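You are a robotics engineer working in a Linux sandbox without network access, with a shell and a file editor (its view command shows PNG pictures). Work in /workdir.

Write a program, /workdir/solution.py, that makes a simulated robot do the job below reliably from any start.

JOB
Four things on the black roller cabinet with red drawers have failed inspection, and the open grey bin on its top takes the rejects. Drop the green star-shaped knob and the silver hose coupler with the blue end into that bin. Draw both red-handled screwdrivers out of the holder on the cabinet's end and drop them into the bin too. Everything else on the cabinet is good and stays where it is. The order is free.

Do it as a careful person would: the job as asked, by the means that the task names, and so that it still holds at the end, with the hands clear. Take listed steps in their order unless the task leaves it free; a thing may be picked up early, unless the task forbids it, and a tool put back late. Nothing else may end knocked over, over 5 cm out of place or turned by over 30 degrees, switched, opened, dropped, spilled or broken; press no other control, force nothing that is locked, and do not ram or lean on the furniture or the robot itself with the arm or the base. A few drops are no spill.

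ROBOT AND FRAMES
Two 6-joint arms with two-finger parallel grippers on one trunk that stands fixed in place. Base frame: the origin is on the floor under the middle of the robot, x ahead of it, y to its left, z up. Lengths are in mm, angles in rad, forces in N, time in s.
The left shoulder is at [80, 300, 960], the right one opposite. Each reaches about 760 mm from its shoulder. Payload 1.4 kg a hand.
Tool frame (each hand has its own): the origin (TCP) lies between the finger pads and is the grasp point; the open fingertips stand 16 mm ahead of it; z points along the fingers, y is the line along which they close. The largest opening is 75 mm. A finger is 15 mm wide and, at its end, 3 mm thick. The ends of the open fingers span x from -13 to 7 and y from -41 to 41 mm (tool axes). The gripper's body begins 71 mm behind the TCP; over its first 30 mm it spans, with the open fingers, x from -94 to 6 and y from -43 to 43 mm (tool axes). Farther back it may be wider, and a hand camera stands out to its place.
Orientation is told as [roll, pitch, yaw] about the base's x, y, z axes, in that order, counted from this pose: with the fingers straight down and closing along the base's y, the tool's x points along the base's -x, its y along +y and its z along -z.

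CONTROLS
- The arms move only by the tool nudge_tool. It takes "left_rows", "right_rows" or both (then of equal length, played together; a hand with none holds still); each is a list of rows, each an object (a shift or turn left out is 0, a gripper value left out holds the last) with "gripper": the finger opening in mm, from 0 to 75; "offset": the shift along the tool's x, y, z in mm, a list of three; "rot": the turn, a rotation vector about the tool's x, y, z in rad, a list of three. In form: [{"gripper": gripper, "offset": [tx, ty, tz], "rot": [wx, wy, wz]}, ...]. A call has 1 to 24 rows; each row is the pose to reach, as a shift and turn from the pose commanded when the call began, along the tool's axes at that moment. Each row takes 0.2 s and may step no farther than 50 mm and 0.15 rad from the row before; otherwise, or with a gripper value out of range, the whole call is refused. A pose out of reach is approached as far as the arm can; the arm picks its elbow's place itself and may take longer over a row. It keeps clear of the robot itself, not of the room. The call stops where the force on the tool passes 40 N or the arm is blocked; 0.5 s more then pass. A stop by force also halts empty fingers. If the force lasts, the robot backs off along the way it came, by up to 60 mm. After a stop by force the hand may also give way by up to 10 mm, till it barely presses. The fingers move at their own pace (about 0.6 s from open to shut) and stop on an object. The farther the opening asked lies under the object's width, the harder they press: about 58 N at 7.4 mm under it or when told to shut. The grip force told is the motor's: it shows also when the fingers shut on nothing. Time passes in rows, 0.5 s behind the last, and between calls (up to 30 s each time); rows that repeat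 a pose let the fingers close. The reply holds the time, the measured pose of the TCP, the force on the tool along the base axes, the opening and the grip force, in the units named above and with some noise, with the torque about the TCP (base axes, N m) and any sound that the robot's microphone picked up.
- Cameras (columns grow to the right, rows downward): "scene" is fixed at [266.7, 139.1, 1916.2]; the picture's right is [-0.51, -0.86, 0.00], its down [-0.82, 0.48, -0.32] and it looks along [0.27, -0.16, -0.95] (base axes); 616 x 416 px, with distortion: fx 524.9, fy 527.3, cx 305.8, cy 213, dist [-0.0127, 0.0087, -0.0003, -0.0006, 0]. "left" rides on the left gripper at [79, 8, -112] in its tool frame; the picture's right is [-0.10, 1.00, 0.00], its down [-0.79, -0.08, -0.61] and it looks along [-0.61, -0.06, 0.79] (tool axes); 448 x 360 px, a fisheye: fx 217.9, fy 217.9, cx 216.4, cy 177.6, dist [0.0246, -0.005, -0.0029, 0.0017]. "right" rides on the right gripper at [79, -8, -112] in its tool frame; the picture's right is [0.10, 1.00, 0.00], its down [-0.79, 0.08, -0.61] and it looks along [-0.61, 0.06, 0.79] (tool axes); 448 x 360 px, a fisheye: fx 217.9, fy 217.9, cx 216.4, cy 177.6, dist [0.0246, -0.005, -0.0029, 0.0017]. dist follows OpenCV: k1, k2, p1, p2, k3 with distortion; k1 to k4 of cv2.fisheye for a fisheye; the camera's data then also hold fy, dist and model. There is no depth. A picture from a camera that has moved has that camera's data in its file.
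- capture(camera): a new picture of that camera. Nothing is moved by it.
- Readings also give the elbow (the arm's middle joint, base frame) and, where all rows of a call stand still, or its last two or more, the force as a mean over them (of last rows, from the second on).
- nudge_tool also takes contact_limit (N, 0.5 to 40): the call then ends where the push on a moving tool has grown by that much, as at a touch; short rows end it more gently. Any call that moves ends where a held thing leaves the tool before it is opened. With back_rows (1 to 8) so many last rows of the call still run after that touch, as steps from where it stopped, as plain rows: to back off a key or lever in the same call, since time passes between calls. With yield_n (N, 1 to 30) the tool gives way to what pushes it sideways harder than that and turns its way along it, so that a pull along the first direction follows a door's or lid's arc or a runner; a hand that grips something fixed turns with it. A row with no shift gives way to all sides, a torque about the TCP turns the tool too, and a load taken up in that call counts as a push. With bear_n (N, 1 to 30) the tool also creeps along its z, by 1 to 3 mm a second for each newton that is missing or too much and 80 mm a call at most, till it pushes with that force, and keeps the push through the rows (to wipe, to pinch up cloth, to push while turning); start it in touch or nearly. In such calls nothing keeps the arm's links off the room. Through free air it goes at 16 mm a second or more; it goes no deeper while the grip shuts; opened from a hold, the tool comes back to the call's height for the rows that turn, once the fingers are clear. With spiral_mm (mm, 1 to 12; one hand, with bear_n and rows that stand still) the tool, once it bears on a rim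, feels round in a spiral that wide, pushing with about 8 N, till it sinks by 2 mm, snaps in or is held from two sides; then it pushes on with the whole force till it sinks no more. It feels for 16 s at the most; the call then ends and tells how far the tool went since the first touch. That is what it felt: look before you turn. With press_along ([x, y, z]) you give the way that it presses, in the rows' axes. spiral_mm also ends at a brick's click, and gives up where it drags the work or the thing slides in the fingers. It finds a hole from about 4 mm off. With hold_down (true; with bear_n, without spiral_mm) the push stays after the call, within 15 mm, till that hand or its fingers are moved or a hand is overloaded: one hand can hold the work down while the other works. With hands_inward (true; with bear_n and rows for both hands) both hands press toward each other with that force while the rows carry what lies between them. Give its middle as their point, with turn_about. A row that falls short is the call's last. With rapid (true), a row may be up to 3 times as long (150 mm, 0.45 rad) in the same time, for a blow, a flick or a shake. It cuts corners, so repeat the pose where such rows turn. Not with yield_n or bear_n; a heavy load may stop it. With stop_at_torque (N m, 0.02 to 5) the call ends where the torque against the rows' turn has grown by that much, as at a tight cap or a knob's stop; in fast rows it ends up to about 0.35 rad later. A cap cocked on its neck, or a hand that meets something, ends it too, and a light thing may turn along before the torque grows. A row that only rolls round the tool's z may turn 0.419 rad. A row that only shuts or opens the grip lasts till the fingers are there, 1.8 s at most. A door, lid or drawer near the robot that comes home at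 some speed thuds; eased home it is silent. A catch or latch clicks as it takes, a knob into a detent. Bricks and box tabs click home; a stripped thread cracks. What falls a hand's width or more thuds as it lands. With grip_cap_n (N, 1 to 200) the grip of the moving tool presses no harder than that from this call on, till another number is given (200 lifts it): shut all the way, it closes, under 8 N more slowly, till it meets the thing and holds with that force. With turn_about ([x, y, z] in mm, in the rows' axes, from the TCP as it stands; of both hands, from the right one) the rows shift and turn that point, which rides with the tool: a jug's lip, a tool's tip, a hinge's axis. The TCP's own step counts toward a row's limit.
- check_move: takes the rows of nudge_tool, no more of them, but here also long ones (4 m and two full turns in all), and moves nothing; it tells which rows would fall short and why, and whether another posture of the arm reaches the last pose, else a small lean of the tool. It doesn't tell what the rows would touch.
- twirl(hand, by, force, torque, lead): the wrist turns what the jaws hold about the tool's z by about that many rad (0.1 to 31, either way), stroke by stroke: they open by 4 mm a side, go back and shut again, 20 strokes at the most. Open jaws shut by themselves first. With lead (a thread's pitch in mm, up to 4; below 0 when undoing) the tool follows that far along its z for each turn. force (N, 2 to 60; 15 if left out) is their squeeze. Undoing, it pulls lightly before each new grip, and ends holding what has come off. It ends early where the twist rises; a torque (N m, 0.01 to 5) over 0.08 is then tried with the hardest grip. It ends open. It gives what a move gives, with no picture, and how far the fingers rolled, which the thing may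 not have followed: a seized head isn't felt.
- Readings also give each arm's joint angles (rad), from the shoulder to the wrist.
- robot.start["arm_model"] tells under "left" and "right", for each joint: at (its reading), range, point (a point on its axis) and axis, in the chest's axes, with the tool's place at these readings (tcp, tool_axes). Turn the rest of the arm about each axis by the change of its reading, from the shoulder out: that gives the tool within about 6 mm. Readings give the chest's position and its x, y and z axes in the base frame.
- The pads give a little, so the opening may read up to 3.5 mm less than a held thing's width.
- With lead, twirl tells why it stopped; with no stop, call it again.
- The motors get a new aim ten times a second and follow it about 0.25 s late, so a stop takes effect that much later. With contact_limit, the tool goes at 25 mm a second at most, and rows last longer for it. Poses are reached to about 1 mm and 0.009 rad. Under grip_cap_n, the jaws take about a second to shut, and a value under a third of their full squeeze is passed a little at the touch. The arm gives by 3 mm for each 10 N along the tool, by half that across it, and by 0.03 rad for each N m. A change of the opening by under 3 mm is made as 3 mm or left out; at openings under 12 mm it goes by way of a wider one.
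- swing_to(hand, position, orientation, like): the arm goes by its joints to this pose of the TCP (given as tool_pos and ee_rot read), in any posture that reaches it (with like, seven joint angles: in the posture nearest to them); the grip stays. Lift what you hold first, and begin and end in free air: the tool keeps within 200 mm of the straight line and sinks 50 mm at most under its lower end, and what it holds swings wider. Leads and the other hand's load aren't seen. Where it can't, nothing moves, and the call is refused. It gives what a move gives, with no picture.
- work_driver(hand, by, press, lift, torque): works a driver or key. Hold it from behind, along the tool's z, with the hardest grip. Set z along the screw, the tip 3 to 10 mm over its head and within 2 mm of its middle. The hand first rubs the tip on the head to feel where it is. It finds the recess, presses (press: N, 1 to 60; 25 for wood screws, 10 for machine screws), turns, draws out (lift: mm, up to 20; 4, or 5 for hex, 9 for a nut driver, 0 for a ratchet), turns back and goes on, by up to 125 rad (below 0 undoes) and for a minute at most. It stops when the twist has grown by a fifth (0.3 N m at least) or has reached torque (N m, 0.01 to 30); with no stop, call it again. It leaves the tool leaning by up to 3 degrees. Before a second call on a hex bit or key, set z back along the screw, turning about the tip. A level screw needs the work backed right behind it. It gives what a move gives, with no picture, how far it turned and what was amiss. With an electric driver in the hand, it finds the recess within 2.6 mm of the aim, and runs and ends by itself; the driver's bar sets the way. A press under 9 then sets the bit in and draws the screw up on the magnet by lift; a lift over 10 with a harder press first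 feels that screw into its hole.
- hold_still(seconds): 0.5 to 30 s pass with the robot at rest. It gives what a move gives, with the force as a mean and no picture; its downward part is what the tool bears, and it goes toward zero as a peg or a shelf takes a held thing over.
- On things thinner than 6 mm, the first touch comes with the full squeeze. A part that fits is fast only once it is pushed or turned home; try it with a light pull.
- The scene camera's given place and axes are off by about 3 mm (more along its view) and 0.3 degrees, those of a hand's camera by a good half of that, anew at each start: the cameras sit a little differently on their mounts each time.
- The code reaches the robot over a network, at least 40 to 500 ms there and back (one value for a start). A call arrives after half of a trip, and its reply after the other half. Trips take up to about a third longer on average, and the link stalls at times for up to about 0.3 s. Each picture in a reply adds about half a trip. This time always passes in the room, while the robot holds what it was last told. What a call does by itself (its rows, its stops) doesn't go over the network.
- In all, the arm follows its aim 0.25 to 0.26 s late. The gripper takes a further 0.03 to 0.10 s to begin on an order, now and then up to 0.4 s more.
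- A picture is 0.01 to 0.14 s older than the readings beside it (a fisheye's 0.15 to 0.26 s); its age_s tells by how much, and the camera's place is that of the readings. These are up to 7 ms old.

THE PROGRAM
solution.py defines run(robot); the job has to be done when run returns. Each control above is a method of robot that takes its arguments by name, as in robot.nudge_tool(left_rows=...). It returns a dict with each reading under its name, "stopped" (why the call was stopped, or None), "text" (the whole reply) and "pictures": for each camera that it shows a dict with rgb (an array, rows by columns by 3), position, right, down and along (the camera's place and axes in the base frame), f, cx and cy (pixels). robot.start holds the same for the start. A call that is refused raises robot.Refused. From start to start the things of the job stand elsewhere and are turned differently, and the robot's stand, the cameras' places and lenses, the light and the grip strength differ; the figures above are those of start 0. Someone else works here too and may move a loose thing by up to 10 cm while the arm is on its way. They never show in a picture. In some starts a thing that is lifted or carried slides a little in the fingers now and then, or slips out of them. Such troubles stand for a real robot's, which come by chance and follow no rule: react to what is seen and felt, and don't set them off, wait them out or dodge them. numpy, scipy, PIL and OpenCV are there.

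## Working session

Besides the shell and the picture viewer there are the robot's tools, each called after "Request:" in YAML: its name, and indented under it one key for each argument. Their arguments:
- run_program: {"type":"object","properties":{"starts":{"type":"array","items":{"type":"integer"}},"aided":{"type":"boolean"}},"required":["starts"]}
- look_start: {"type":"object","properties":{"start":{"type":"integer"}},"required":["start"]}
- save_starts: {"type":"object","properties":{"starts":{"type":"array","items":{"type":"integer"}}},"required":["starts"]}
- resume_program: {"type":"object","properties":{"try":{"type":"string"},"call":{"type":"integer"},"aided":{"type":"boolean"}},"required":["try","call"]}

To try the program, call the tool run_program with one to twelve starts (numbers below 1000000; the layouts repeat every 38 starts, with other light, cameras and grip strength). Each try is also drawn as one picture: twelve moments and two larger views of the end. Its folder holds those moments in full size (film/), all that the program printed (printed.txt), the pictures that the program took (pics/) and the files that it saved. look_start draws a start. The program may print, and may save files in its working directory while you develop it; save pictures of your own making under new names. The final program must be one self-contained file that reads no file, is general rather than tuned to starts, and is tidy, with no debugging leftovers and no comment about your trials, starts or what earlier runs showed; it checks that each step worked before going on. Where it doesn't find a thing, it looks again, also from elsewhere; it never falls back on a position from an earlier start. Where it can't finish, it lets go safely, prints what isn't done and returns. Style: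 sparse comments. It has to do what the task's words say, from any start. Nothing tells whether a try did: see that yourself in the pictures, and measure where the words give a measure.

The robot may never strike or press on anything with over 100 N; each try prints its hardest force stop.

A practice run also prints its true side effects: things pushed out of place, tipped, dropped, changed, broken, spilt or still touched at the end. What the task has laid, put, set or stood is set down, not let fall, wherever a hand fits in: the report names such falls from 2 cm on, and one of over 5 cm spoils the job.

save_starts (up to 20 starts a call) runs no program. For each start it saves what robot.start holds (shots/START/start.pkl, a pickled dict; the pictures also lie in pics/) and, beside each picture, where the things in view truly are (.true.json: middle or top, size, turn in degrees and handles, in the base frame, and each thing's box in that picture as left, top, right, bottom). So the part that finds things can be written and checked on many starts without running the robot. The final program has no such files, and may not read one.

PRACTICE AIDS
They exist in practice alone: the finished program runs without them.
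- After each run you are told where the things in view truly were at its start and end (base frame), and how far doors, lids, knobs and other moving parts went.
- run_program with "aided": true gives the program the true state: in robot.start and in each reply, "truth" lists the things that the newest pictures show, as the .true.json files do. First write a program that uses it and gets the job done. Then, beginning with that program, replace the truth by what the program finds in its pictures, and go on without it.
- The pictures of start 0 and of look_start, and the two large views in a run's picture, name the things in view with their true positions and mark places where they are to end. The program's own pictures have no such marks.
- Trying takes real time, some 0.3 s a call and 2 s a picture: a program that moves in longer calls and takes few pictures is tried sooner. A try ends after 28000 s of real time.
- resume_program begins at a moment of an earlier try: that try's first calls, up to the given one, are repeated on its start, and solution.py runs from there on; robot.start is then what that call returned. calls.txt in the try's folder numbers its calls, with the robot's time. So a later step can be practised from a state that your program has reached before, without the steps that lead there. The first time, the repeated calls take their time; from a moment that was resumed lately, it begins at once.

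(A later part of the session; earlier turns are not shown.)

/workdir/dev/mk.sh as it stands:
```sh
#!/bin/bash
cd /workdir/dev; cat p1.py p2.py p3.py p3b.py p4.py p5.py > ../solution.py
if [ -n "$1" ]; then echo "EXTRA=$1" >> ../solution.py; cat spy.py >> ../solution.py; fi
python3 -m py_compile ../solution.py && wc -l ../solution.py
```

Request:
run_program:
  starts: [37,3,10,13,18,28,31,33]
  aided: true

```text
start 37: the program ran to its end; ended at 402 s after 162 calls; force stops 0; side effects: none; picture: runs/013_start37/film.png
truly, at the start (base frame, mm): quick coupler middle [387.0, -38.0, 932.0], turned -27.0 degrees; order bin middle [565.0, 28.0, 950.0], turned 146.0 degrees; star knob middle [383.0, 65.0, 910.0], turned 158.0 degrees; screwdriver middle [459.0, 245.0, 910.0], turned 153.0 degrees; screwdriver middle [484.0, 270.0, 910.0], turned 153.0 degrees; impact socket middle [445.0, -71.0, 813.0], turned 45.0 degrees; impact socket middle [410.0, -35.0, 813.0], turned 45.0 degrees; impact socket middle [375.0, 0.0, 813.0], turned 45.0 degrees; top cabinet drawer middle [603.0, -168.0, 810.0], slid to 0.0 (shut 0.0, open 360.0); bearing flange middle [636.0, -233.0, 930.0], turned 45.0 degrees; fifth cabinet drawer middle [604.0, -167.0, 730.0], slid to 0.0 (shut 0.0, open 360.0); fourth cabinet drawer middle [604.0, -167.0, 650.0], slid to 0.0 (shut 0.0, open 360.0); shop rag middle [687.0, -156.0, 912.0], its own corners [[771.0, -184.0, 901.0], [715.0, -100.0, 901.0], [604.0, -185.0, 936.0], [693.0, -108.0, 906.0]], 44% lying open; push rod middle [719.0, -296.0, 904.0], turned 60.0 degrees
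truly, at the end (base frame, mm): quick coupler middle [607.0, 19.0, 921.0], turned 5.0 degrees; order bin middle [566.0, 28.0, 950.0], turned 146.0 degrees; star knob middle [581.0, -17.0, 929.0], turned -87.0 degrees; screwdriver middle [548.0, 32.0, 916.0], turned 82.0 degrees; screwdriver middle [529.0, 54.0, 920.0], turned 48.0 degrees
truly, parts that move: top cabinet drawer slides from 0 (shut) to 360 (open) mm: 0 at the start, 0 to 0 on the way, 0 at the end; fifth cabinet drawer slides from 0 (shut) to 360 (open) mm: 0 at the start, 0 to 0 on the way, 0 at the end; fourth cabinet drawer slides from 0 (shut) to 360 (open) mm: 0 at the start, 0 to 0 on the way, 0 at the end; wrench socket turns from 0 (shut) to 360 (open) degrees: -0 at the start, -0 to -0 on the way, -0 at the end; wrench trigger slides from 0 (shut) to 6 (open) mm: -0 at the start, -0 to -0 on the way, -0 at the end; wrench direction slider slides from 0 (shut) to 16 (open) mm: 0 at the start, 0 to 0 on the way, 0 at the end
The screwdriver slipped out while it was lifted.
The coupler slipped out while it was lifted.
The coupler slipped out while it was lifted.
The knob slipped out while it was lifted.
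In the bin: 2 screwdriver.
In the bin: 1 coupler.
In the bin: 1 knob.

start 3: the program ran to its end; ended at 481 s after 201 calls; force stops 0; side effects: none; picture: runs/013_start3/film.png
truly, at the start (base frame, mm): quick coupler middle [436.0, 57.0, 932.0], turned 119.0 degrees; order bin middle [607.0, 25.0, 950.0], turned 131.0 degrees; star knob middle [504.0, 105.0, 910.0], turned 148.0 degrees; screwdriver middle [494.0, 281.0, 910.0], turned 153.0 degrees; screwdriver middle [519.0, 305.0, 910.0], turned 153.0 degrees; impact socket middle [516.0, -71.0, 813.0], turned 45.0 degrees; impact socket middle [481.0, -35.0, 813.0], turned 45.0 degrees; impact socket middle [410.0, 35.0, 813.0], turned 45.0 degrees; bearing flange middle [672.0, -198.0, 930.0], turned 45.0 degrees; top cabinet drawer middle [639.0, -132.0, 810.0], slid to 0.0 (shut 0.0, open 360.0); impact socket middle [445.0, 0.0, 813.0], turned 45.0 degrees; fifth cabinet drawer middle [639.0, -132.0, 730.0], slid to 0.0 (shut 0.0, open 360.0); push rod middle [754.0, -260.0, 904.0], turned 60.0 degrees; shop rag middle [722.0, -120.0, 912.0], its own corners [[806.0, -148.0, 901.0], [750.0, -65.0, 901.0], [639.0, -150.0, 936.0], [728.0, -72.0, 906.0]], 44% lying open; fourth cabinet drawer middle [639.0, -132.0, 650.0], slid to 0.0 (shut 0.0, open 360.0); wrench battery pack middle [783.0, -398.0, 969.0], turned 145.0 degrees
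truly, at the end (base frame, mm): quick coupler middle [585.0, -3.0, 944.0], turned -84.0 degrees; order bin middle [612.0, 21.0, 950.0], turned 132.0 degrees; star knob middle [557.0, -26.0, 914.0], turned 39.0 degrees; screwdriver middle [590.0, 50.0, 920.0], turned 29.0 degrees; screwdriver middle [627.0, 21.0, 916.0], turned 71.0 degrees
truly, parts that move: top cabinet drawer slides from 0 (shut) to 360 (open) mm: 0 at the start, 0 to 0 on the way, 0 at the end; fifth cabinet drawer slides from 0 (shut) to 360 (open) mm: 0 at the start, 0 to 0 on the way, 0 at the end; fourth cabinet drawer slides from 0 (shut) to 360 (open) mm: 0 at the start, 0 to 0 on the way, 0 at the end; wrench socket turns from 0 (shut) to 360 (open) degrees: -0 at the start, -0 to -0 on the way, -0 at the end; wrench trigger slides from 0 (shut) to 6 (open) mm: -0 at the start, -0 to -0 on the way, -0 at the end; wrench direction slider slides from 0 (shut) to 16 (open) mm: 0 at the start, 0 to 0 on the way, 0 at the end
The screwdriver slipped out while it was carried.
The coupler slipped out while it was carried.
The knob slipped out while it was carried.
In the bin: 2 screwdriver.
In the bin: 1 coupler.
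In the bin: 1 knob.

start 10: the program ran to its end; ended at 435 s after 178 calls; force stops 0; side effects: none; picture: runs/013_start10/film.png
truly, at the start (base frame, mm): quick coupler middle [381.0, -105.0, 932.0], turned 30.0 degrees; order bin middle [549.0, -4.0, 950.0], turned -37.0 degrees; star knob middle [372.0, 24.0, 910.0], turned -148.0 degrees; screwdriver middle [424.0, 210.0, 910.0], turned 153.0 degrees; screwdriver middle [448.0, 235.0, 910.0], turned 153.0 degrees; top cabinet drawer middle [568.0, -203.0, 810.0], slid to 0.0 (shut 0.0, open 360.0); bearing flange middle [601.0, -269.0, 930.0], turned 45.0 degrees; fifth cabinet drawer middle [568.0, -202.0, 730.0], slid to 0.0 (shut 0.0, open 360.0); shop rag middle [652.0, -191.0, 912.0], its own corners [[736.0, -219.0, 901.0], [679.0, -136.0, 901.0], [569.0, -220.0, 936.0], [657.0, -143.0, 906.0]], 44% lying open; fourth cabinet drawer middle [568.0, -202.0, 650.0], slid to 0.0 (shut 0.0, open 360.0); push rod middle [684.0, -331.0, 904.0], turned 60.0 degrees; third cabinet drawer middle [561.0, -210.0, 546.0], slid to 0.0 (shut 0.0, open 360.0); wrench battery pack middle [712.0, -469.0, 969.0], turned 145.0 degrees
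truly, at the end (base frame, mm): quick coupler middle [444.0, -205.0, 917.0], turned 45.0 degrees; order bin middle [555.0, 3.0, 950.0], turned -37.0 degrees; star knob middle [559.0, -6.0, 942.0], turned 158.0 degrees; screwdriver middle [534.0, 13.0, 916.0], turned 74.0 degrees; screwdriver middle [566.0, 17.0, 916.0], turned 87.0 degrees; bearing flange middle [601.0, -269.0, 930.0], turned 45.0 degrees; wrench battery pack middle [712.0, -469.0, 969.0], turned 145.0 degrees
truly, parts that move: top cabinet drawer slides from 0 (shut) to 360 (open) mm: 0 at the start, 0 to 0 on the way, 0 at the end; fifth cabinet drawer slides from 0 (shut) to 360 (open) mm: 0 at the start, 0 to 0 on the way, 0 at the end; fourth cabinet drawer slides from 0 (shut) to 360 (open) mm: 0 at the start, 0 to 0 on the way, 0 at the end; third cabinet drawer slides from 0 (shut) to 360 (open) mm: 0 at the start, 0 to 0 on the way, 0 at the end; wrench socket turns from 0 (shut) to 360 (open) degrees: -0 at the start, -0 to -0 on the way, -0 at the end; wrench trigger slides from 0 (shut) to 6 (open) mm: -0 at the start, -0 to -0 on the way, -0 at the end; wrench direction slider slides from 0 (shut) to 16 (open) mm: 0 at the start, 0 to 0 on the way, 0 at the end
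The screwdriver slipped out while it was lifted.
The screwdriver slipped out while it was lifted.
The coupler slipped out while it was carried.
The knob slipped out while it was carried.
The coupler could not be gripped.
What is left is out of the hands' reach.
In the bin: 2 screwdriver.
Not done: 1 coupler not in the bin.
In the bin: 1 knob.

start 13: the program ran to its end; ended at 348 s after 138 calls; force stops 1, the hardest at 40 N; side effects: none; picture: runs/013_start13/film.png
truly, at the start (base frame, mm): quick coupler middle [361.0, -152.0, 932.0], turned 75.0 degrees; order bin middle [595.0, -13.0, 950.0], turned -140.0 degrees; star knob middle [359.0, -29.0, 910.0], turned -7.0 degrees; screwdriver middle [424.0, 139.0, 910.0], turned 153.0 degrees; screwdriver middle [448.0, 164.0, 910.0], turned 153.0 degrees; impact socket middle [410.0, -177.0, 813.0], turned 45.0 degrees; impact socket middle [375.0, -141.0, 813.0], turned 45.0 degrees; impact socket middle [339.0, -106.0, 813.0], turned 45.0 degrees; top cabinet drawer middle [568.0, -274.0, 810.0], slid to 0.0 (shut 0.0, open 360.0); bearing flange middle [601.0, -339.0, 930.0], turned 45.0 degrees; fifth cabinet drawer middle [568.0, -273.0, 730.0], slid to 0.0 (shut 0.0, open 360.0); fourth cabinet drawer middle [568.0, -273.0, 650.0], slid to 0.0 (shut 0.0, open 360.0); shop rag middle [652.0, -262.0, 912.0], its own corners [[736.0, -290.0, 901.0], [679.0, -206.0, 901.0], [569.0, -291.0, 936.0], [657.0, -214.0, 906.0]], 44% lying open; push rod middle [684.0, -402.0, 904.0], turned 60.0 degrees; third cabinet drawer middle [561.0, -281.0, 546.0], slid to 0.0 (shut 0.0, open 360.0)
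truly, at the end (base frame, mm): quick coupler middle [567.0, -122.0, 917.0], turned 38.0 degrees; order bin middle [596.0, -12.0, 950.0], turned -140.0 degrees; star knob middle [518.0, 17.0, 914.0], turned -89.0 degrees; screwdriver middle [628.0, 17.0, 916.0], turned 118.0 degrees; screwdriver middle [597.0, -17.0, 916.0], turned -74.0 degrees; bearing flange middle [601.0, -339.0, 930.0], turned 45.0 degrees; top cabinet drawer middle [568.0, -274.0, 810.0], slid to 0.0 (shut 0.0, open 360.0)
truly, parts that move: top cabinet drawer slides from 0 (shut) to 360 (open) mm: 0 at the start, 0 to 0 on the way, 0 at the end; fifth cabinet drawer slides from 0 (shut) to 360 (open) mm: 0 at the start, 0 to 0 on the way, 0 at the end; fourth cabinet drawer slides from 0 (shut) to 360 (open) mm: 0 at the start, 0 to 0 on the way, 0 at the end; third cabinet drawer slides from 0 (shut) to 360 (open) mm: 0 at the start, 0 to 0 on the way, 0 at the end; wrench socket turns from 0 (shut) to 360 (open) degrees: -0 at the start, -0 to -0 on the way, -0 at the end; wrench trigger slides from 0 (shut) to 6 (open) mm: -0 at the start, -0 to -0 on the way, -0 at the end; wrench direction slider slides from 0 (shut) to 16 (open) mm: 0 at the start, 0 to 0 on the way, 0 at the end
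The screwdriver slipped out while it was lifted.
The screwdriver is not where it was.
The coupler slipped out while it was lifted.
The knob slipped out while it was lifted.
What is left is out of the hands' reach.
In the bin: 2 screwdriver.
Not done: 1 coupler not in the bin.
In the bin: 1 knob.

start 18: the program ran to its end; ended at 812 s after 946 calls; force stops 0; side effects: none; picture: runs/013_start18/film.png
truly, at the start (base frame, mm): quick coupler middle [448.0, -63.0, 932.0], turned -135.0 degrees; order bin middle [620.0, 52.0, 950.0], turned -143.0 degrees; star knob middle [415.0, 16.0, 910.0], turned 23.0 degrees; screwdriver middle [494.0, 210.0, 910.0], turned 153.0 degrees; screwdriver middle [519.0, 235.0, 910.0], turned 153.0 degrees; impact socket middle [445.0, -71.0, 813.0], turned 45.0 degrees; impact socket middle [410.0, -35.0, 813.0], turned 45.0 degrees; top cabinet drawer middle [639.0, -203.0, 810.0], slid to 0.0 (shut 0.0, open 360.0); bearing flange middle [672.0, -269.0, 930.0], turned 45.0 degrees; fifth cabinet drawer middle [639.0, -202.0, 730.0], slid to 0.0 (shut 0.0, open 360.0); fourth cabinet drawer middle [639.0, -202.0, 650.0], slid to 0.0 (shut 0.0, open 360.0); shop rag middle [722.0, -191.0, 912.0], its own corners [[806.0, -219.0, 901.0], [750.0, -136.0, 901.0], [639.0, -220.0, 936.0], [728.0, -143.0, 906.0]], 44% lying open; push rod middle [754.0, -331.0, 904.0], turned 60.0 degrees
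truly, at the end (base frame, mm): quick coupler middle [624.0, 0.0, 921.0], turned -141.0 degrees; order bin middle [620.0, 52.0, 950.0], turned -143.0 degrees; star knob middle [407.0, 22.0, 910.0], turned 33.0 degrees; screwdriver middle [637.0, 63.0, 916.0], turned -66.0 degrees; screwdriver middle [574.0, 17.0, 916.0], turned -58.0 degrees
truly, parts that move: top cabinet drawer slides from 0 (shut) to 360 (open) mm: 0 at the start, 0 to 0 on the way, 0 at the end; fifth cabinet drawer slides from 0 (shut) to 360 (open) mm: 0 at the start, 0 to 0 on the way, 0 at the end; fourth cabinet drawer slides from 0 (shut) to 360 (open) mm: 0 at the start, 0 to 0 on the way, 0 at the end; wrench socket turns from 0 (shut) to 360 (open) degrees: -0 at the start, -0 to -0 on the way, -0 at the end; wrench trigger slides from 0 (shut) to 6 (open) mm: -0 at the start, -0 to -0 on the way, -0 at the end
n a row can; nothing moved
A move was refused: row 1 steps farther than a row can; nothing moved
A move was refused: row 1 steps farther than a row can; nothing moved
A move was refused: row 1 steps farther than a row can; nothing moved
A move was refused: row 1 steps farther than a row can; nothing moved
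A move was refused: row 1 steps farther than a row can; nothing moved
A move was refused: row 1 steps farther than a row can; nothing moved
A move was refused: row 1 steps farther than a row can; nothing moved
A move was refused: row 1 steps farther than a row can; nothing moved
A move was refused: row 1 steps farther than a row can; nothing moved
A move was refused: row 1 steps farther than a row can; nothing moved
A move was refused: row 1 steps farther than a row can; nothing moved
A move was refused: row 1 steps farther than a row can; nothing moved
A move was refused: row 1 steps farther than a row can; nothing moved
A move was refused: row 1 steps farther than a row can; nothing moved
A move was refused: row 1 steps farther than a row can; nothing moved
A move was refused: row 1 steps farther than a row can; nothing moved
A move was refused: row 1 steps farther than a row can; nothing moved
A move was refused: row 1 steps farther than a row can; nothing moved
A move was refused: row 1 steps farther than a row can; nothing moved
A move was refused: row 1 steps farther than a row can; nothing moved
A move was refused: row 1 steps farther than a row can; nothing moved
A move was refused: row 1 steps farther than a row can; nothing moved
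The coupler could not be gripped.
A move was refused: row 1 steps farther than a row can; nothing moved
A move was refused: row 1 steps farther than a row can; nothing moved
A move was refused: row 1 steps farther than a row can; nothing moved
A move was refused: row 1 steps farther than a row can; nothing moved
A move was refused: row 1 steps farther than a row can; nothing moved
A move was refused: row 1 steps farther than a row can; nothing moved
A move was refused: row 1 steps farther than a row can; nothing moved
A move was refused: row 1 steps farther than a row can; nothing moved
A move was refused: row 1 steps farther than a row can; nothing moved
A move was refused: row 1 steps farther than a row can; nothing moved
A move was refused: row 1 steps farther than a row can; nothing moved
The coupler slipped out while it was carried.
In the bin: 2 screwdriver.
In the bin: 1 coupler.
Not done: 1 knob not in the bin.

start 28: the program ran to its end; ended at 506 s after 214 calls; force stops 0; side effects: none; picture: runs/013_start28/film.png
truly, at the start (base frame, mm): quick coupler middle [438.0, -227.0, 932.0], turned 133.0 degrees; order bin middle [580.0, -8.0, 950.0], turned 177.0 degrees; star knob middle [529.0, -169.0, 910.0], turned -89.0 degrees; screwdriver middle [351.0, 48.0, 910.0], turned -162.0 degrees; screwdriver middle [351.0, 83.0, 910.0], turned -162.0 degrees
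truly, at the end (base frame, mm): quick coupler middle [568.0, -2.0, 963.0], turned -102.0 degrees; order bin middle [581.0, -9.0, 950.0], turned 177.0 degrees; star knob middle [590.0, 7.0, 941.0], turned 161.0 degrees; screwdriver middle [570.0, -22.0, 935.0], turned 120.0 degrees; screwdriver middle [584.0, -20.0, 916.0], turned -125.0 degrees
truly, parts that move: top cabinet drawer slides from 0 (shut) to 360 (open) mm: 0 at the start, 0 to 0 on the way, 0 at the end; wrench socket turns from 0 (shut) to 360 (open) degrees: -0 at the start, -0 to -0 on the way, -0 at the end; wrench trigger slides from 0 (shut) to 6 (open) mm: -0 at the start, -0 to -0 on the way, -0 at the end; wrench direction slider slides from 0 (shut) to 16 (open) mm: 0 at the start, 0 to 0 on the way, 0 at the end; fifth cabinet drawer slides from 0 (shut) to 360 (open) mm: 0 at the start, 0 to 0 on the way, 0 at the end; fourth cabinet drawer slides from 0 (shut) to 360 (open) mm: 0 at the start, 0 to 0 on the way, 0 at the end; third cabinet drawer slides from 0 (shut) to 360 (open) mm: 0 at the start, 0 to 0 on the way, 0 at the end
The screwdriver slipped out while it was carried.
The coupler slipped out while it was carried.
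The knob slipped out while it was carried.
The knob could not be gripped.
In the bin: 2 screwdriver.
In the bin: 1 coupler.
In the bin: 1 knob.

start 31: the program ran to its end; ended at 627 s after 295 calls; force stops 0; side effects: none; picture: runs/013_start31/film.png
truly, at the start (base frame, mm): quick coupler middle [417.0, -69.0, 932.0], turned -136.0 degrees; order bin middle [615.0, -17.0, 950.0], turned -81.0 degrees; star knob middle [417.0, 22.0, 910.0], turned 135.0 degrees; screwdriver middle [494.0, 210.0, 910.0], turned 153.0 degrees; screwdriver middle [519.0, 235.0, 910.0], turned 153.0 degrees; impact socket middle [445.0, -71.0, 813.0], turned 45.0 degrees; impact socket middle [410.0, -35.0, 813.0], turned 45.0 degrees; top cabinet drawer middle [639.0, -203.0, 810.0], slid to 0.0 (shut 0.0, open 360.0); bearing flange middle [672.0, -269.0, 930.0], turned 45.0 degrees; fifth cabinet drawer middle [639.0, -202.0, 730.0], slid to 0.0 (shut 0.0, open 360.0); fourth cabinet drawer middle [639.0, -202.0, 650.0], slid to 0.0 (shut 0.0, open 360.0); shop rag middle [722.0, -191.0, 912.0], its own corners [[806.0, -219.0, 901.0], [750.0, -136.0, 901.0], [639.0, -220.0, 936.0], [728.0, -143.0, 906.0]], 44% lying open; push rod middle [754.0, -331.0, 904.0], turned 60.0 degrees
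truly, at the end (base frame, mm): quick coupler middle [607.0, 7.0, 921.0], turned -61.0 degrees; order bin middle [616.0, -17.0, 950.0], turned -81.0 degrees; star knob middle [546.0, 15.0, 914.0], turned 64.0 degrees; screwdriver middle [149.0, -126.0, 58.0], turned -160.0 degrees; screwdriver middle [625.0, -42.0, 916.0], turned 28.0 degrees
truly, parts that move: top cabinet drawer slides from 0 (shut) to 360 (open) mm: 0 at the start, 0 to 0 on the way, 0 at the end; fifth cabinet drawer slides from 0 (shut) to 360 (open) mm: 0 at the start, 0 to 0 on the way, 0 at the end; fourth cabinet drawer slides from 0 (shut) to 360 (open) mm: 0 at the start, 0 to 0 on the way, 0 at the end; wrench socket turns from 0 (shut) to 360 (open) degrees: -0 at the start, -0 to -0 on the way, -0 at the end; wrench trigger slides from 0 (shut) to 6 (open) mm: -0 at the start, -0 to -0 on the way, -0 at the end; wrench direction slider slides from 0 (shut) to 16 (open) mm: 0 at the start, 0 to 0 on the way, 0 at the end; third cabinet drawer slides from 0 (shut) to 360 (open) mm: 0 at the start, 0 to 0 on the way, 0 at the end
The screwdriver slipped out while it was carried.
The coupler slipped out while it was lifted.
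The knob could not be gripped.
The knob slipped out while it was carried.
Not done: 1 screwdriver not in the bin.
In the bin: 1 coupler.
In the bin: 1 knob.

start 33: the program ran to its end; ended at 615 s after 261 calls; force stops 0; side effects: none; picture: runs/013_start33/film.png
truly, at the start (base frame, mm): quick coupler middle [367.0, -11.0, 932.0], turned -122.0 degrees; order bin middle [578.0, 30.0, 950.0], turned 145.0 degrees; star knob middle [454.0, 121.0, 910.0], turned -140.0 degrees; screwdriver middle [459.0, 245.0, 910.0], turned 153.0 degrees; screwdriver middle [484.0, 270.0, 910.0], turned 153.0 degrees; impact socket middle [445.0, -71.0, 813.0], turned 45.0 degrees; impact socket middle [410.0, -35.0, 813.0], turned 45.0 degrees; impact socket middle [375.0, 0.0, 813.0], turned 45.0 degrees; top cabinet drawer middle [603.0, -168.0, 810.0], slid to 0.0 (shut 0.0, open 360.0); bearing flange middle [636.0, -233.0, 930.0], turned 45.0 degrees; fifth cabinet drawer middle [604.0, -167.0, 730.0], slid to 0.0 (shut 0.0, open 360.0); fourth cabinet drawer middle [604.0, -167.0, 650.0], slid to 0.0 (shut 0.0, open 360.0); shop rag middle [687.0, -156.0, 912.0], its own corners [[771.0, -184.0, 901.0], [715.0, -100.0, 901.0], [604.0, -185.0, 936.0], [693.0, -108.0, 906.0]], 44% lying open; push rod middle [719.0, -296.0, 904.0], turned 60.0 degrees
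truly, at the end (base frame, mm): quick coupler middle [605.0, 97.0, 921.0], turned 73.0 degrees; order bin middle [579.0, 27.0, 950.0], turned 145.0 degrees; star knob middle [554.0, -25.0, 928.0], turned 131.0 degrees; screwdriver middle [210.0, 161.0, 58.0], turned 31.0 degrees; screwdriver middle [627.0, -6.0, 916.0], turned 52.0 degrees
truly, parts that move: top cabinet drawer slides from 0 (shut) to 360 (open) mm: 0 at the start, 0 to 0 on the way, 0 at the end; fifth cabinet drawer slides from 0 (shut) to 360 (open) mm: 0 at the start, 0 to 0 on the way, 0 at the end; fourth cabinet drawer slides from 0 (shut) to 360 (open) mm: 0 at the start, 0 to 0 on the way, 0 at the end; wrench socket turns from 0 (shut) to 360 (open) degrees: -0 at the start, -0 to -0 on the way, -0 at the end; wrench trigger slides from 0 (shut) to 6 (open) mm: -0 at the start, -0 to -0 on the way, -0 at the end; wrench direction slider slides from 0 (shut) to 16 (open) mm: 0 at the start, 0 to 0 on the way, 0 at the end
The screwdriver slipped out while it was carried.
The coupler slipped out while it was carried.
The knob slipped out while it was lifted.
Not done: 1 screwdriver not in the bin.
In the bin: 1 coupler.
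In the bin: 1 knob.
```

```bash
cd /workdir/dev; ./mk.sh; grep -m1 -B22 -A6 "refused" ../runs/013_start18/trace.txt | cut -c1-260
```

```text
1343 ../solution.py
  #37 82.5 l n12 [292.0, 442.3, 1123.5] F[3.2, -1.2, 3.0] op0.0 g44.6 
  #38 shot scene co[448 -63 932]t0 bi[620  52 950]t0 kn[415  16 910]t0 sc[494 210 909]t86 sc[518 234 910]t90
SURVEY True dict_values([0, 0, 0]) sc[492.9 201.3 985. ] sc[517.8 226.  985. ] co[445.3 -62.2 932. ] kn[413.3  16.9 910. ] bi[616.9  52.6   0. ]
CHOOSE ('sc[492.9 201.3 985. ]', 'left', array([489.3, 198.9, 981.4]), array([ 0.8,  0.5, -0.1]), -22)
  #39 88.4 l n15 [438.1, 168.2, 988.5] F[-0.8, -0.5, 2.9] op55.1 g0.0 
  #40 shot left
LOOK pa3(0.78) co0(0.00) kn0(0.00) bi66(0.68) n 14 [-0.2  0.  -0.1 -1.4  0.2 -2.4] [-5.6 -0.6  0.2]
  #41 89.5 l n1 [437.1, 168.7, 984.9] F[1.3, 0.4, 1.2] op55.1 g0.1 
  #42 91.9 l n7 [468.4, 192.5, 975.8] F[-0.9, -0.2, -1.1] op55.1 g0.0 
  #43 94.1 l n8 [490.2, 205.4, 977.3] F[-3.8, 1.1, -1.1] op55.1 g0.0 
CLOSE_IN True [488.9 199.4 981.4] [-1.2  0.8 -0.3] -22
  #44 95.7 l n4 [492.0, 204.5, 978.3] F[-1.9, 1.1, 0.5] op30.0 g59.7 
  #45 98.6 l n12 [494.2, 203.2, 1118.9] F[-0.9, 1.5, -5.2] op29.7 g58.0 
  #46 99.6 l n2 [491.7, 205.9, 1134.7] F[2.5, -2.3, -0.8] op29.7 g58.8 
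  #47 103.5 l n15 [604.5, 116.5, 1090.7] F[-6.0, 1.8, -4.1] op28.1 g59.0 
  #48 shot scene co[448 -63 932]t0 bi[620  52 950]t0 kn[415  16 910]t0 sc[ 617   46 1057]t126 sc[518 234 910]t90
  #49 106.8 l n9 [608.3, 110.9, 1016.0] F[-1.2, 0.6, -2.5] op28.1 g59.6 
  #50 108.8 l n7 [607.5, 111.4, 991.6] F[6.8, -3.5, 0.6] op28.1 g59.2 
CLOSE_IN True [607.3 107.2 997.3] [-0.6 -1.   0.3] -32
  #51 111.2 l n4 [609.5, 111.7, 999.2] F[-3.1, 1.9, -2.1] op55.1 g0.0  left hand out of reach, approached as far as the arm can: row 1 (row 1: the arm can't take that pose from this posture; short by 0.0 mm and 0.052 rad)
  #52 113.8 l n11 [617.2, 110.1, 1108.7] F[-2.3, 2.3, -1.8] op55.1 g0.1  left hand out of reach, approached as far as the arm can: row 10 (row 10: the arm can't take that pose from this posture; short by 6.0 mm and 0.0 rad)
RELEASE True sc[610.2 112.  996.2]ax[-0.1  0.9  0.4]
PRINT A move was refused: row 1 steps farther than a row can; nothing moved
TRAVEL FAILED
  #53 116.4 l n7 [591.1, 106.5, 1135.4] F[-0.3, 0.2, 0.6] op55.1 g0.0 
PRINT A move was refused: row 1 steps farther than a row can; nothing moved
TRAVEL FAILED
  #54 118.4 l n7 [579.9, 103.2, 1136.4] F[1.7, -0.2, -1.2] op55.1 g0.0  left hand out of reach, approached as far as the arm can: row 5 (row 5: the arm can't take that pose from this posture; short by 8.0 mm and 0.0 rad)
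PRINT A move was refused: row 1 steps farther than a row can; nothing moved
```

```bash
cd /workdir/dev && for s in 37 10 13; do echo == $s; grep -E "PRINT|INSPECT|CHOOSE|STOP|False|FAILED|SURVEY" ../runs/013_start$s/trace.txt | sed 's/  */ /g; s/dict_values//; s/array//g' | cut -c1-175; done
```

```text
== 37
SURVEY True ([0, 0, 0]) sc[458.6 244. 985. ] sc[483.5 268.6 985. ] co[386.9 -38. 932. ] kn[382.2 64.8 910. ] bi[564.6 26.1 0. ]
SURVEY True ([0, 0, 0]) sc[458.6 244. 985. ] sc[483.5 268.6 985. ] co[386.9 -38. 932. ] kn[382.2 64.7 910. ] bi[564. 26.3 0. ]
CHOOSE ('sc[458.6 244. 985. ]', 'left', ([454.7, 240.1, 983.5]), ([ 0.6, 0.6, -0.5]), -7)
PRINT INJECT screwdriver ('lift', 0.8007529873495233)
PRINT The screwdriver slipped out while it was lifted.
SURVEY True ([0, 0, 0]) sc[456.5 243.7 985. ] sc[481.4 268.3 985. ] co[386.8 -38.1 932. ] kn[382.2 64.7 910. ] bi[564.7 26.4 0. ]
CHOOSE ('sc[456.5 243.7 985. ]', 'right', ([452.8, 241.3, 981.4]), ([ 0.8, 0.5, -0.1]), -17)
SURVEY True ([1, 0, 0]) sc[490.1 270.2 985. ] co[386.8 -38.1 932. ] kn[382.2 64.8 910. ] bi[565.2 25.6 0. ]
CHOOSE ('sc[490.1 270.2 985. ]', 'left', ([488.6, 269.8, 980.8]), ([ 0.6, 0.2, -0.7]), 0)
SURVEY True ([2, 0, 0]) co[386.8 -38.1 932. ] kn[382.3 64.7 910. ] bi[565.1 26.3 0. ]
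CHOOSE ('co[386.8 -38.1 932. ]', 'left', ([384.2, -38.3, 940.5]), ([ 0.5, 0. , -0.9]), -4)
PRINT INJECT coupler ('lift', 0.9021922296740202)
PRINT The coupler slipped out while it was lifted.
SURVEY True ([2, 0, 0]) co[363.9 34.7 917. ]ax[-0.8 0.6 0. ] kn[389. 72.4 910. ] bi[565. 26.2 0. ]
INSPECT co[363.9 34.7 917. ]ax[-0.8 0.6 0. ] -> co[364.1 35.4 917. ]ax[-0.8 0.6 0. ]
CHOOSE ('co[364.1 35.4 917. ]ax[-0.8 0.6 0. ]', 'left', ([362.3, 38.3, 934.6]), ([ 0.5, 0.1, -0.9]), -34)
PRINT The coupler slipped out while it was lifted.
 #101 252.9 l n16 [351.2, 39.1, 1000.8] F[-0.2, -0.8, -1.0] op0.0 g41.1 STOP stopped in row 1 (left hand): the held thing left the tool; the commanded pose is now the measured
TRAVEL FAILED
SURVEY True ([2, 0, 0]) co[392.2 49. 917. ]ax[-0.5 0.8 0. ] kn[430.8 106.2 910. ] bi[565. 26.5 0. ]
INSPECT co[392.2 49. 917. ]ax[-0.5 0.8 0. ] -> co[391.6 49.3 917. ]ax[-0.5 0.9 0. ]
CHOOSE ('co[391.6 49.3 917. ]ax[-0.5 0.9 0. ]', 'left', ([391.6, 51.7, 930.9]), ([ 0.5, -0.4, -0.8]), -13)
SURVEY True ([2, 1, 0]) kn[430.6 105.9 910. ] bi[565.1 26.3 0. ]
CHOOSE ('kn[430.6 105.9 910. ]', 'left', ([427.3, 110.2, 920.4]), ([ 0.3, -0.4, -0.9]), -6)
PRINT INJECT knob ('lift', 0.6423828144526441)
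PRINT The knob slipped out while it was lifted.
SURVEY True ([2, 1, 0]) kn[428.9 100.4 910. ] bi[564.9 26.4 0. ]
INSPECT kn[428.9 100.4 910. ] -> kn[429. 100.7 910. ]
CHOOSE ('kn[429. 100.7 910. ]', 'left', ([425.2, 104.5, 920.4]), ([ 0.4, -0.4, -0.9]), -3)
SURVEY True ([2, 1, 1]) bi[565.1 26.2 0. ]
PRINT In the bin: 2 screwdriver.
PRINT In the bin: 1 coupler.
PRINT In the bin: 1 knob.
== 10
SURVEY True ([0, 0, 0]) sc[422.5 213.8 985. ] sc[447.2 238.5 985. ] co[ 380.1 -100.5 932. ] kn[370.2 28.4 910. ] bi[549.5 1.8 0. ]
SURVEY True ([0, 0, 0]) sc[423.3 214.4 985. ] sc[448.1 239.2 985. ] co[ 380.1 -100.6 932. ] kn[370.1 28.4 910. ] bi[548.4 1.2 0. ]
CHOOSE ('sc[423.3 214.4 985. ]', 'right', ([419.6, 212. , 981.4]), ([ 0.8, 0.5, -0.1]), -17)
PRINT INJECT screwdriver ('lift', 0.9822042844081172)
PRINT The screwdriver slipped out while it was lifted.
SURVEY True ([0, 0, 0]) sc[421. 213.4 985. ] sc[445.8 238.2 985. ] co[ 380. -100.5 932. ] kn[370.5 28.2 910. ] bi[548.8 1.1 0. ]
CHOOSE ('sc[421. 213.4 985. ]', 'left', ([416.8, 210. , 983.5]), ([ 0.7, 0.5, -0.5]), -11)
 #45 114.2 l n12 [415.6, 212.4, 1074.8] F[0.3, 0.2, 0.6] op0.0 g39.9 STOP stopped in row 8 (left hand): the held thing left the tool; the commanded pose is now the measured on
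PRINT The screwdriver slipped out while it was lifted.
SURVEY True ([0, 0, 0]) sc[421.4 214.1 985. ] sc[446.1 238.8 985. ] co[ 380.1 -100.6 932. ] kn[370.6 28.4 910. ] bi[549.2 1.7 0. ]
CHOOSE ('sc[421.4 214.1 985. ]', 'right', ([417.7, 211.7, 981.4]), ([ 0.8, 0.5, -0.1]), -17)
SURVEY True ([1, 0, 0]) sc[444.9 236.9 985. ] co[ 380.2 -100.5 932. ] kn[370.6 28.4 910. ] bi[551.6 7.9 0. ]
CHOOSE ('sc[444.9 236.9 985. ]', 'right', ([446.2, 237.8, 980.8]), ([ 0.8, 0.5, -0.1]), 0)
SURVEY True ([2, 0, 0]) co[ 380. -100.5 932. ] kn[370.6 28.4 910. ] bi[553.9 8.3 0. ]
CHOOSE ('co[ 380. -100.5 932. ]', 'right', ([ 378.6, -103. , 941.1]), ([ 0.2, 0.3, -1. ]), -1)
PRINT INJECT coupler ('carry', 0.19956553715645706)
TRAVEL FAILED
PRINT The coupler slipped out while it was carried.
SURVEY True ([2, 0, 0]) co[ 494.3 -199.8 917. ]ax[-1. 0.1 0. ] kn[370.6 28.4 910. ] bi[554.5 8.3 0. ]
INSPECT co[ 494.3 -199.8 917. ]ax[-1. 0.1 0. ] -> co[ 444.4 -188.2 917. ]ax[ 0.9 -0.4 0. ]
CHOOSE ('kn[370.6 28.4 910. ]', 'left', ([366.7, 30.9, 920.5]), ([ 0.4, -0.2, -0.9]), -2)
PRINT INJECT knob ('carry', 0.06436661852276858)
TRAVEL FAILED
PRINT The knob slipped out while it was carried.
SURVEY True ([2, 0, 0]) co[ 495.4 -198.2 917. ]ax[-1. 0. 0.] kn[362.9 52.2 910. ] bi[554.5 8.1 0. ]
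INSPECT co[ 495.4 -198.2 917. ]ax[-1. 0. 0.] -> co[ 444.2 -187.7 917. ]ax[ 0.9 -0.5 0. ]
INSPECT kn[362.9 52.2 910. ] -> kn[362.5 52.3 910. ]
CHOOSE ('kn[362.5 52.3 910. ]', 'left', ([360.3, 53.6, 920.3]), ([ 0.2, -0.1, -1. ]), -22)
SURVEY True ([2, 0, 1]) co[ 495.4 -197.1 917. ]ax[-1. 0. 0.] bi[554.6 8.3 0. ]
INSPECT co[ 495.4 -197.1 917. ]ax[-1. 0. 0.] -> co[ 444.6 -188.3 917. ]ax[ 0.9 -0.5 0. ]
CHOOSE ('co[ 444.6 -188.3 917. ]ax[ 0.9 -0.5 0. ]', 'left', ([ 442.4, -189.1, 933.5]), ([ 0.5, -0.6, -0.7]), -41)
PRINT The coupler could not be gripped.
SURVEY True ([2, 0, 1]) co[ 486.4 -227.6 917. ]ax[-0.9 0.3 0. ] bi[554.7 8.6 0. ]
INSPECT co[ 486.4 -227.6 917. ]ax[-0.9 0.3 0. ] -> co[ 440.9 -203.4 917. ]ax[ 0.8 -0.7 0. ]
CHOOSE None
PRINT What is left is out of the hands' reach.
PRINT In the bin: 2 screwdriver.
PRINT Not done: 1 coupler not in the bin.
PRINT In the bin: 1 knob.
== 13
SURVEY True ([0, 0, 0]) sc[426. 136.8 985. ] sc[450.8 161.5 985. ] co[ 363. -155.1 932. ] kn[361.1 -30.9 910. ] bi[598.4 -15.2 0. ]
SURVEY True ([0, 0, 0]) sc[426. 136.8 985. ] sc[450.8 161.5 985. ] co[ 362.9 -155.1 932. ] kn[361. -31. 910.] bi[598.4 -15.2 0. ]
CHOOSE ('sc[426. 136.8 985. ]', 'right', ([422.1, 133. , 983.5]), ([ 0.6, 0.6, -0.5]), -7)
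PRINT INJECT screwdriver ('lift', 0.6360399930887273)
PRINT The screwdriver slipped out while it was lifted.
SURVEY True ([0, 0, 0]) sc[423.1 135.5 985. ] sc[447.9 160.2 985. ] co[ 362.8 -155.1 932. ] kn[361. -31. 910.] bi[598.3 -14.9 0. ]
CHOOSE ('sc[423.1 135.5 985. ]', 'right', ([419.4, 133.1, 981.4]), ([ 0.8, 0.5, -0.1]), -17)
PRINT The screwdriver is not where it was.
SURVEY True ([0, 0, 0]) sc[423.1 135.3 985. ] sc[447.9 160. 985. ] co[ 362.7 -155.3 932. ] kn[361.3 -31. 910. ] bi[598.4 -15.2 0. ]
CHOOSE ('sc[423.1 135.3 985. ]', 'left', ([417.8, 133.3, 984.7]), ([ 0.7, 0.3, -0.7]), -31)
 #50 139.6 l n12 [416.1, 137.3, 997.2] F[-2.8, 3.8, -1.4] op28.6 g55.5 STOP stopped in row 9 (left hand): the force on the tool passed its limit at 40 N (the readings are from
SURVEY True ([0, 0, 0]) sc[423.2 136.2 985. ] sc[448. 160.8 985. ] co[ 363. -155.4 932. ] kn[361.1 -30.9 910. ] bi[598.4 -15.2 0. ]
CHOOSE ('sc[423.2 136.2 985. ]', 'right', ([419.3, 132.3, 983.5]), ([ 0.6, 0.6, -0.5]), -7)
SURVEY True ([1, 0, 0]) sc[448.5 159.7 985. ] co[ 362.9 -155.3 932. ] kn[361. -30.9 910. ] bi[598.4 -15.1 0. ]
CHOOSE ('sc[448.5 159.7 985. ]', 'left', ([446.6, 160.4, 981. ]), ([ 0.5, -0.2, -0.8]), 0)
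SURVEY True ([2, 0, 0]) co[ 362.9 -155.2 932. ] kn[361. -31. 910.] bi[598.9 -15.1 0. ]
CHOOSE ('co[ 362.9 -155.2 932. ]', 'right', ([ 360.2, -156.5, 941.4]), ([ 0.2, 0.1, -1. ]), -1)
PRINT INJECT coupler ('lift', 0.9560133662926146)
PRINT The coupler slipped out while it was lifted.
SURVEY True ([2, 0, 0]) co[ 568.7 -124.2 917. ]ax[ 0.5 -0.8 0. ] kn[361. -31. 910.] bi[599.2 -14.8 0. ]
INSPECT co[ 568.7 -124.2 917. ]ax[ 0.5 -0.8 0. ] -> kn[361. -31. 910.]
CHOOSE ('kn[361. -31. 910.]', 'left', ([358.7, -28.6, 920.5]), ([ 0.2, -0.2, -1. ]), -1)
PRINT INJECT knob ('lift', 0.9858094280281355)
PRINT The knob slipped out while it was lifted.
SURVEY True ([2, 0, 0]) co[ 568.6 -124.1 917. ]ax[ 0.5 -0.8 0. ] kn[ 329.2 -115.4 910. ] bi[598.6 -14.8 0. ]
INSPECT co[ 568.6 -124.1 917. ]ax[ 0.5 -0.8 0. ] -> kn[ 329.2 -115.4 910. ]
INSPECT kn[ 329.2 -115.4 910. ] -> kn[ 328.3 -114. 910. ]
CHOOSE ('kn[ 328.3 -114. 910. ]', 'right', ([ 326.7, -116. , 920.3]), ([ 0.1, 0.1, -1. ]), -1)
SURVEY True ([2, 0, 1]) co[ 570.6 -123.6 917. ]ax[ 0.5 -0.9 0. ] bi[598.7 -14.8 0. ]
INSPECT co[ 570.6 -123.6 917. ]ax[ 0.5 -0.9 0. ] -> co[ 570.6 -123.6 917. ]ax[ 0.5 -0.9 0. ]
CHOOSE None
PRINT What is left is out of the hands' reach.
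PRINT In the bin: 2 screwdriver.
PRINT Not done: 1 coupler not in the bin.
PRINT In the bin: 1 knob.
```

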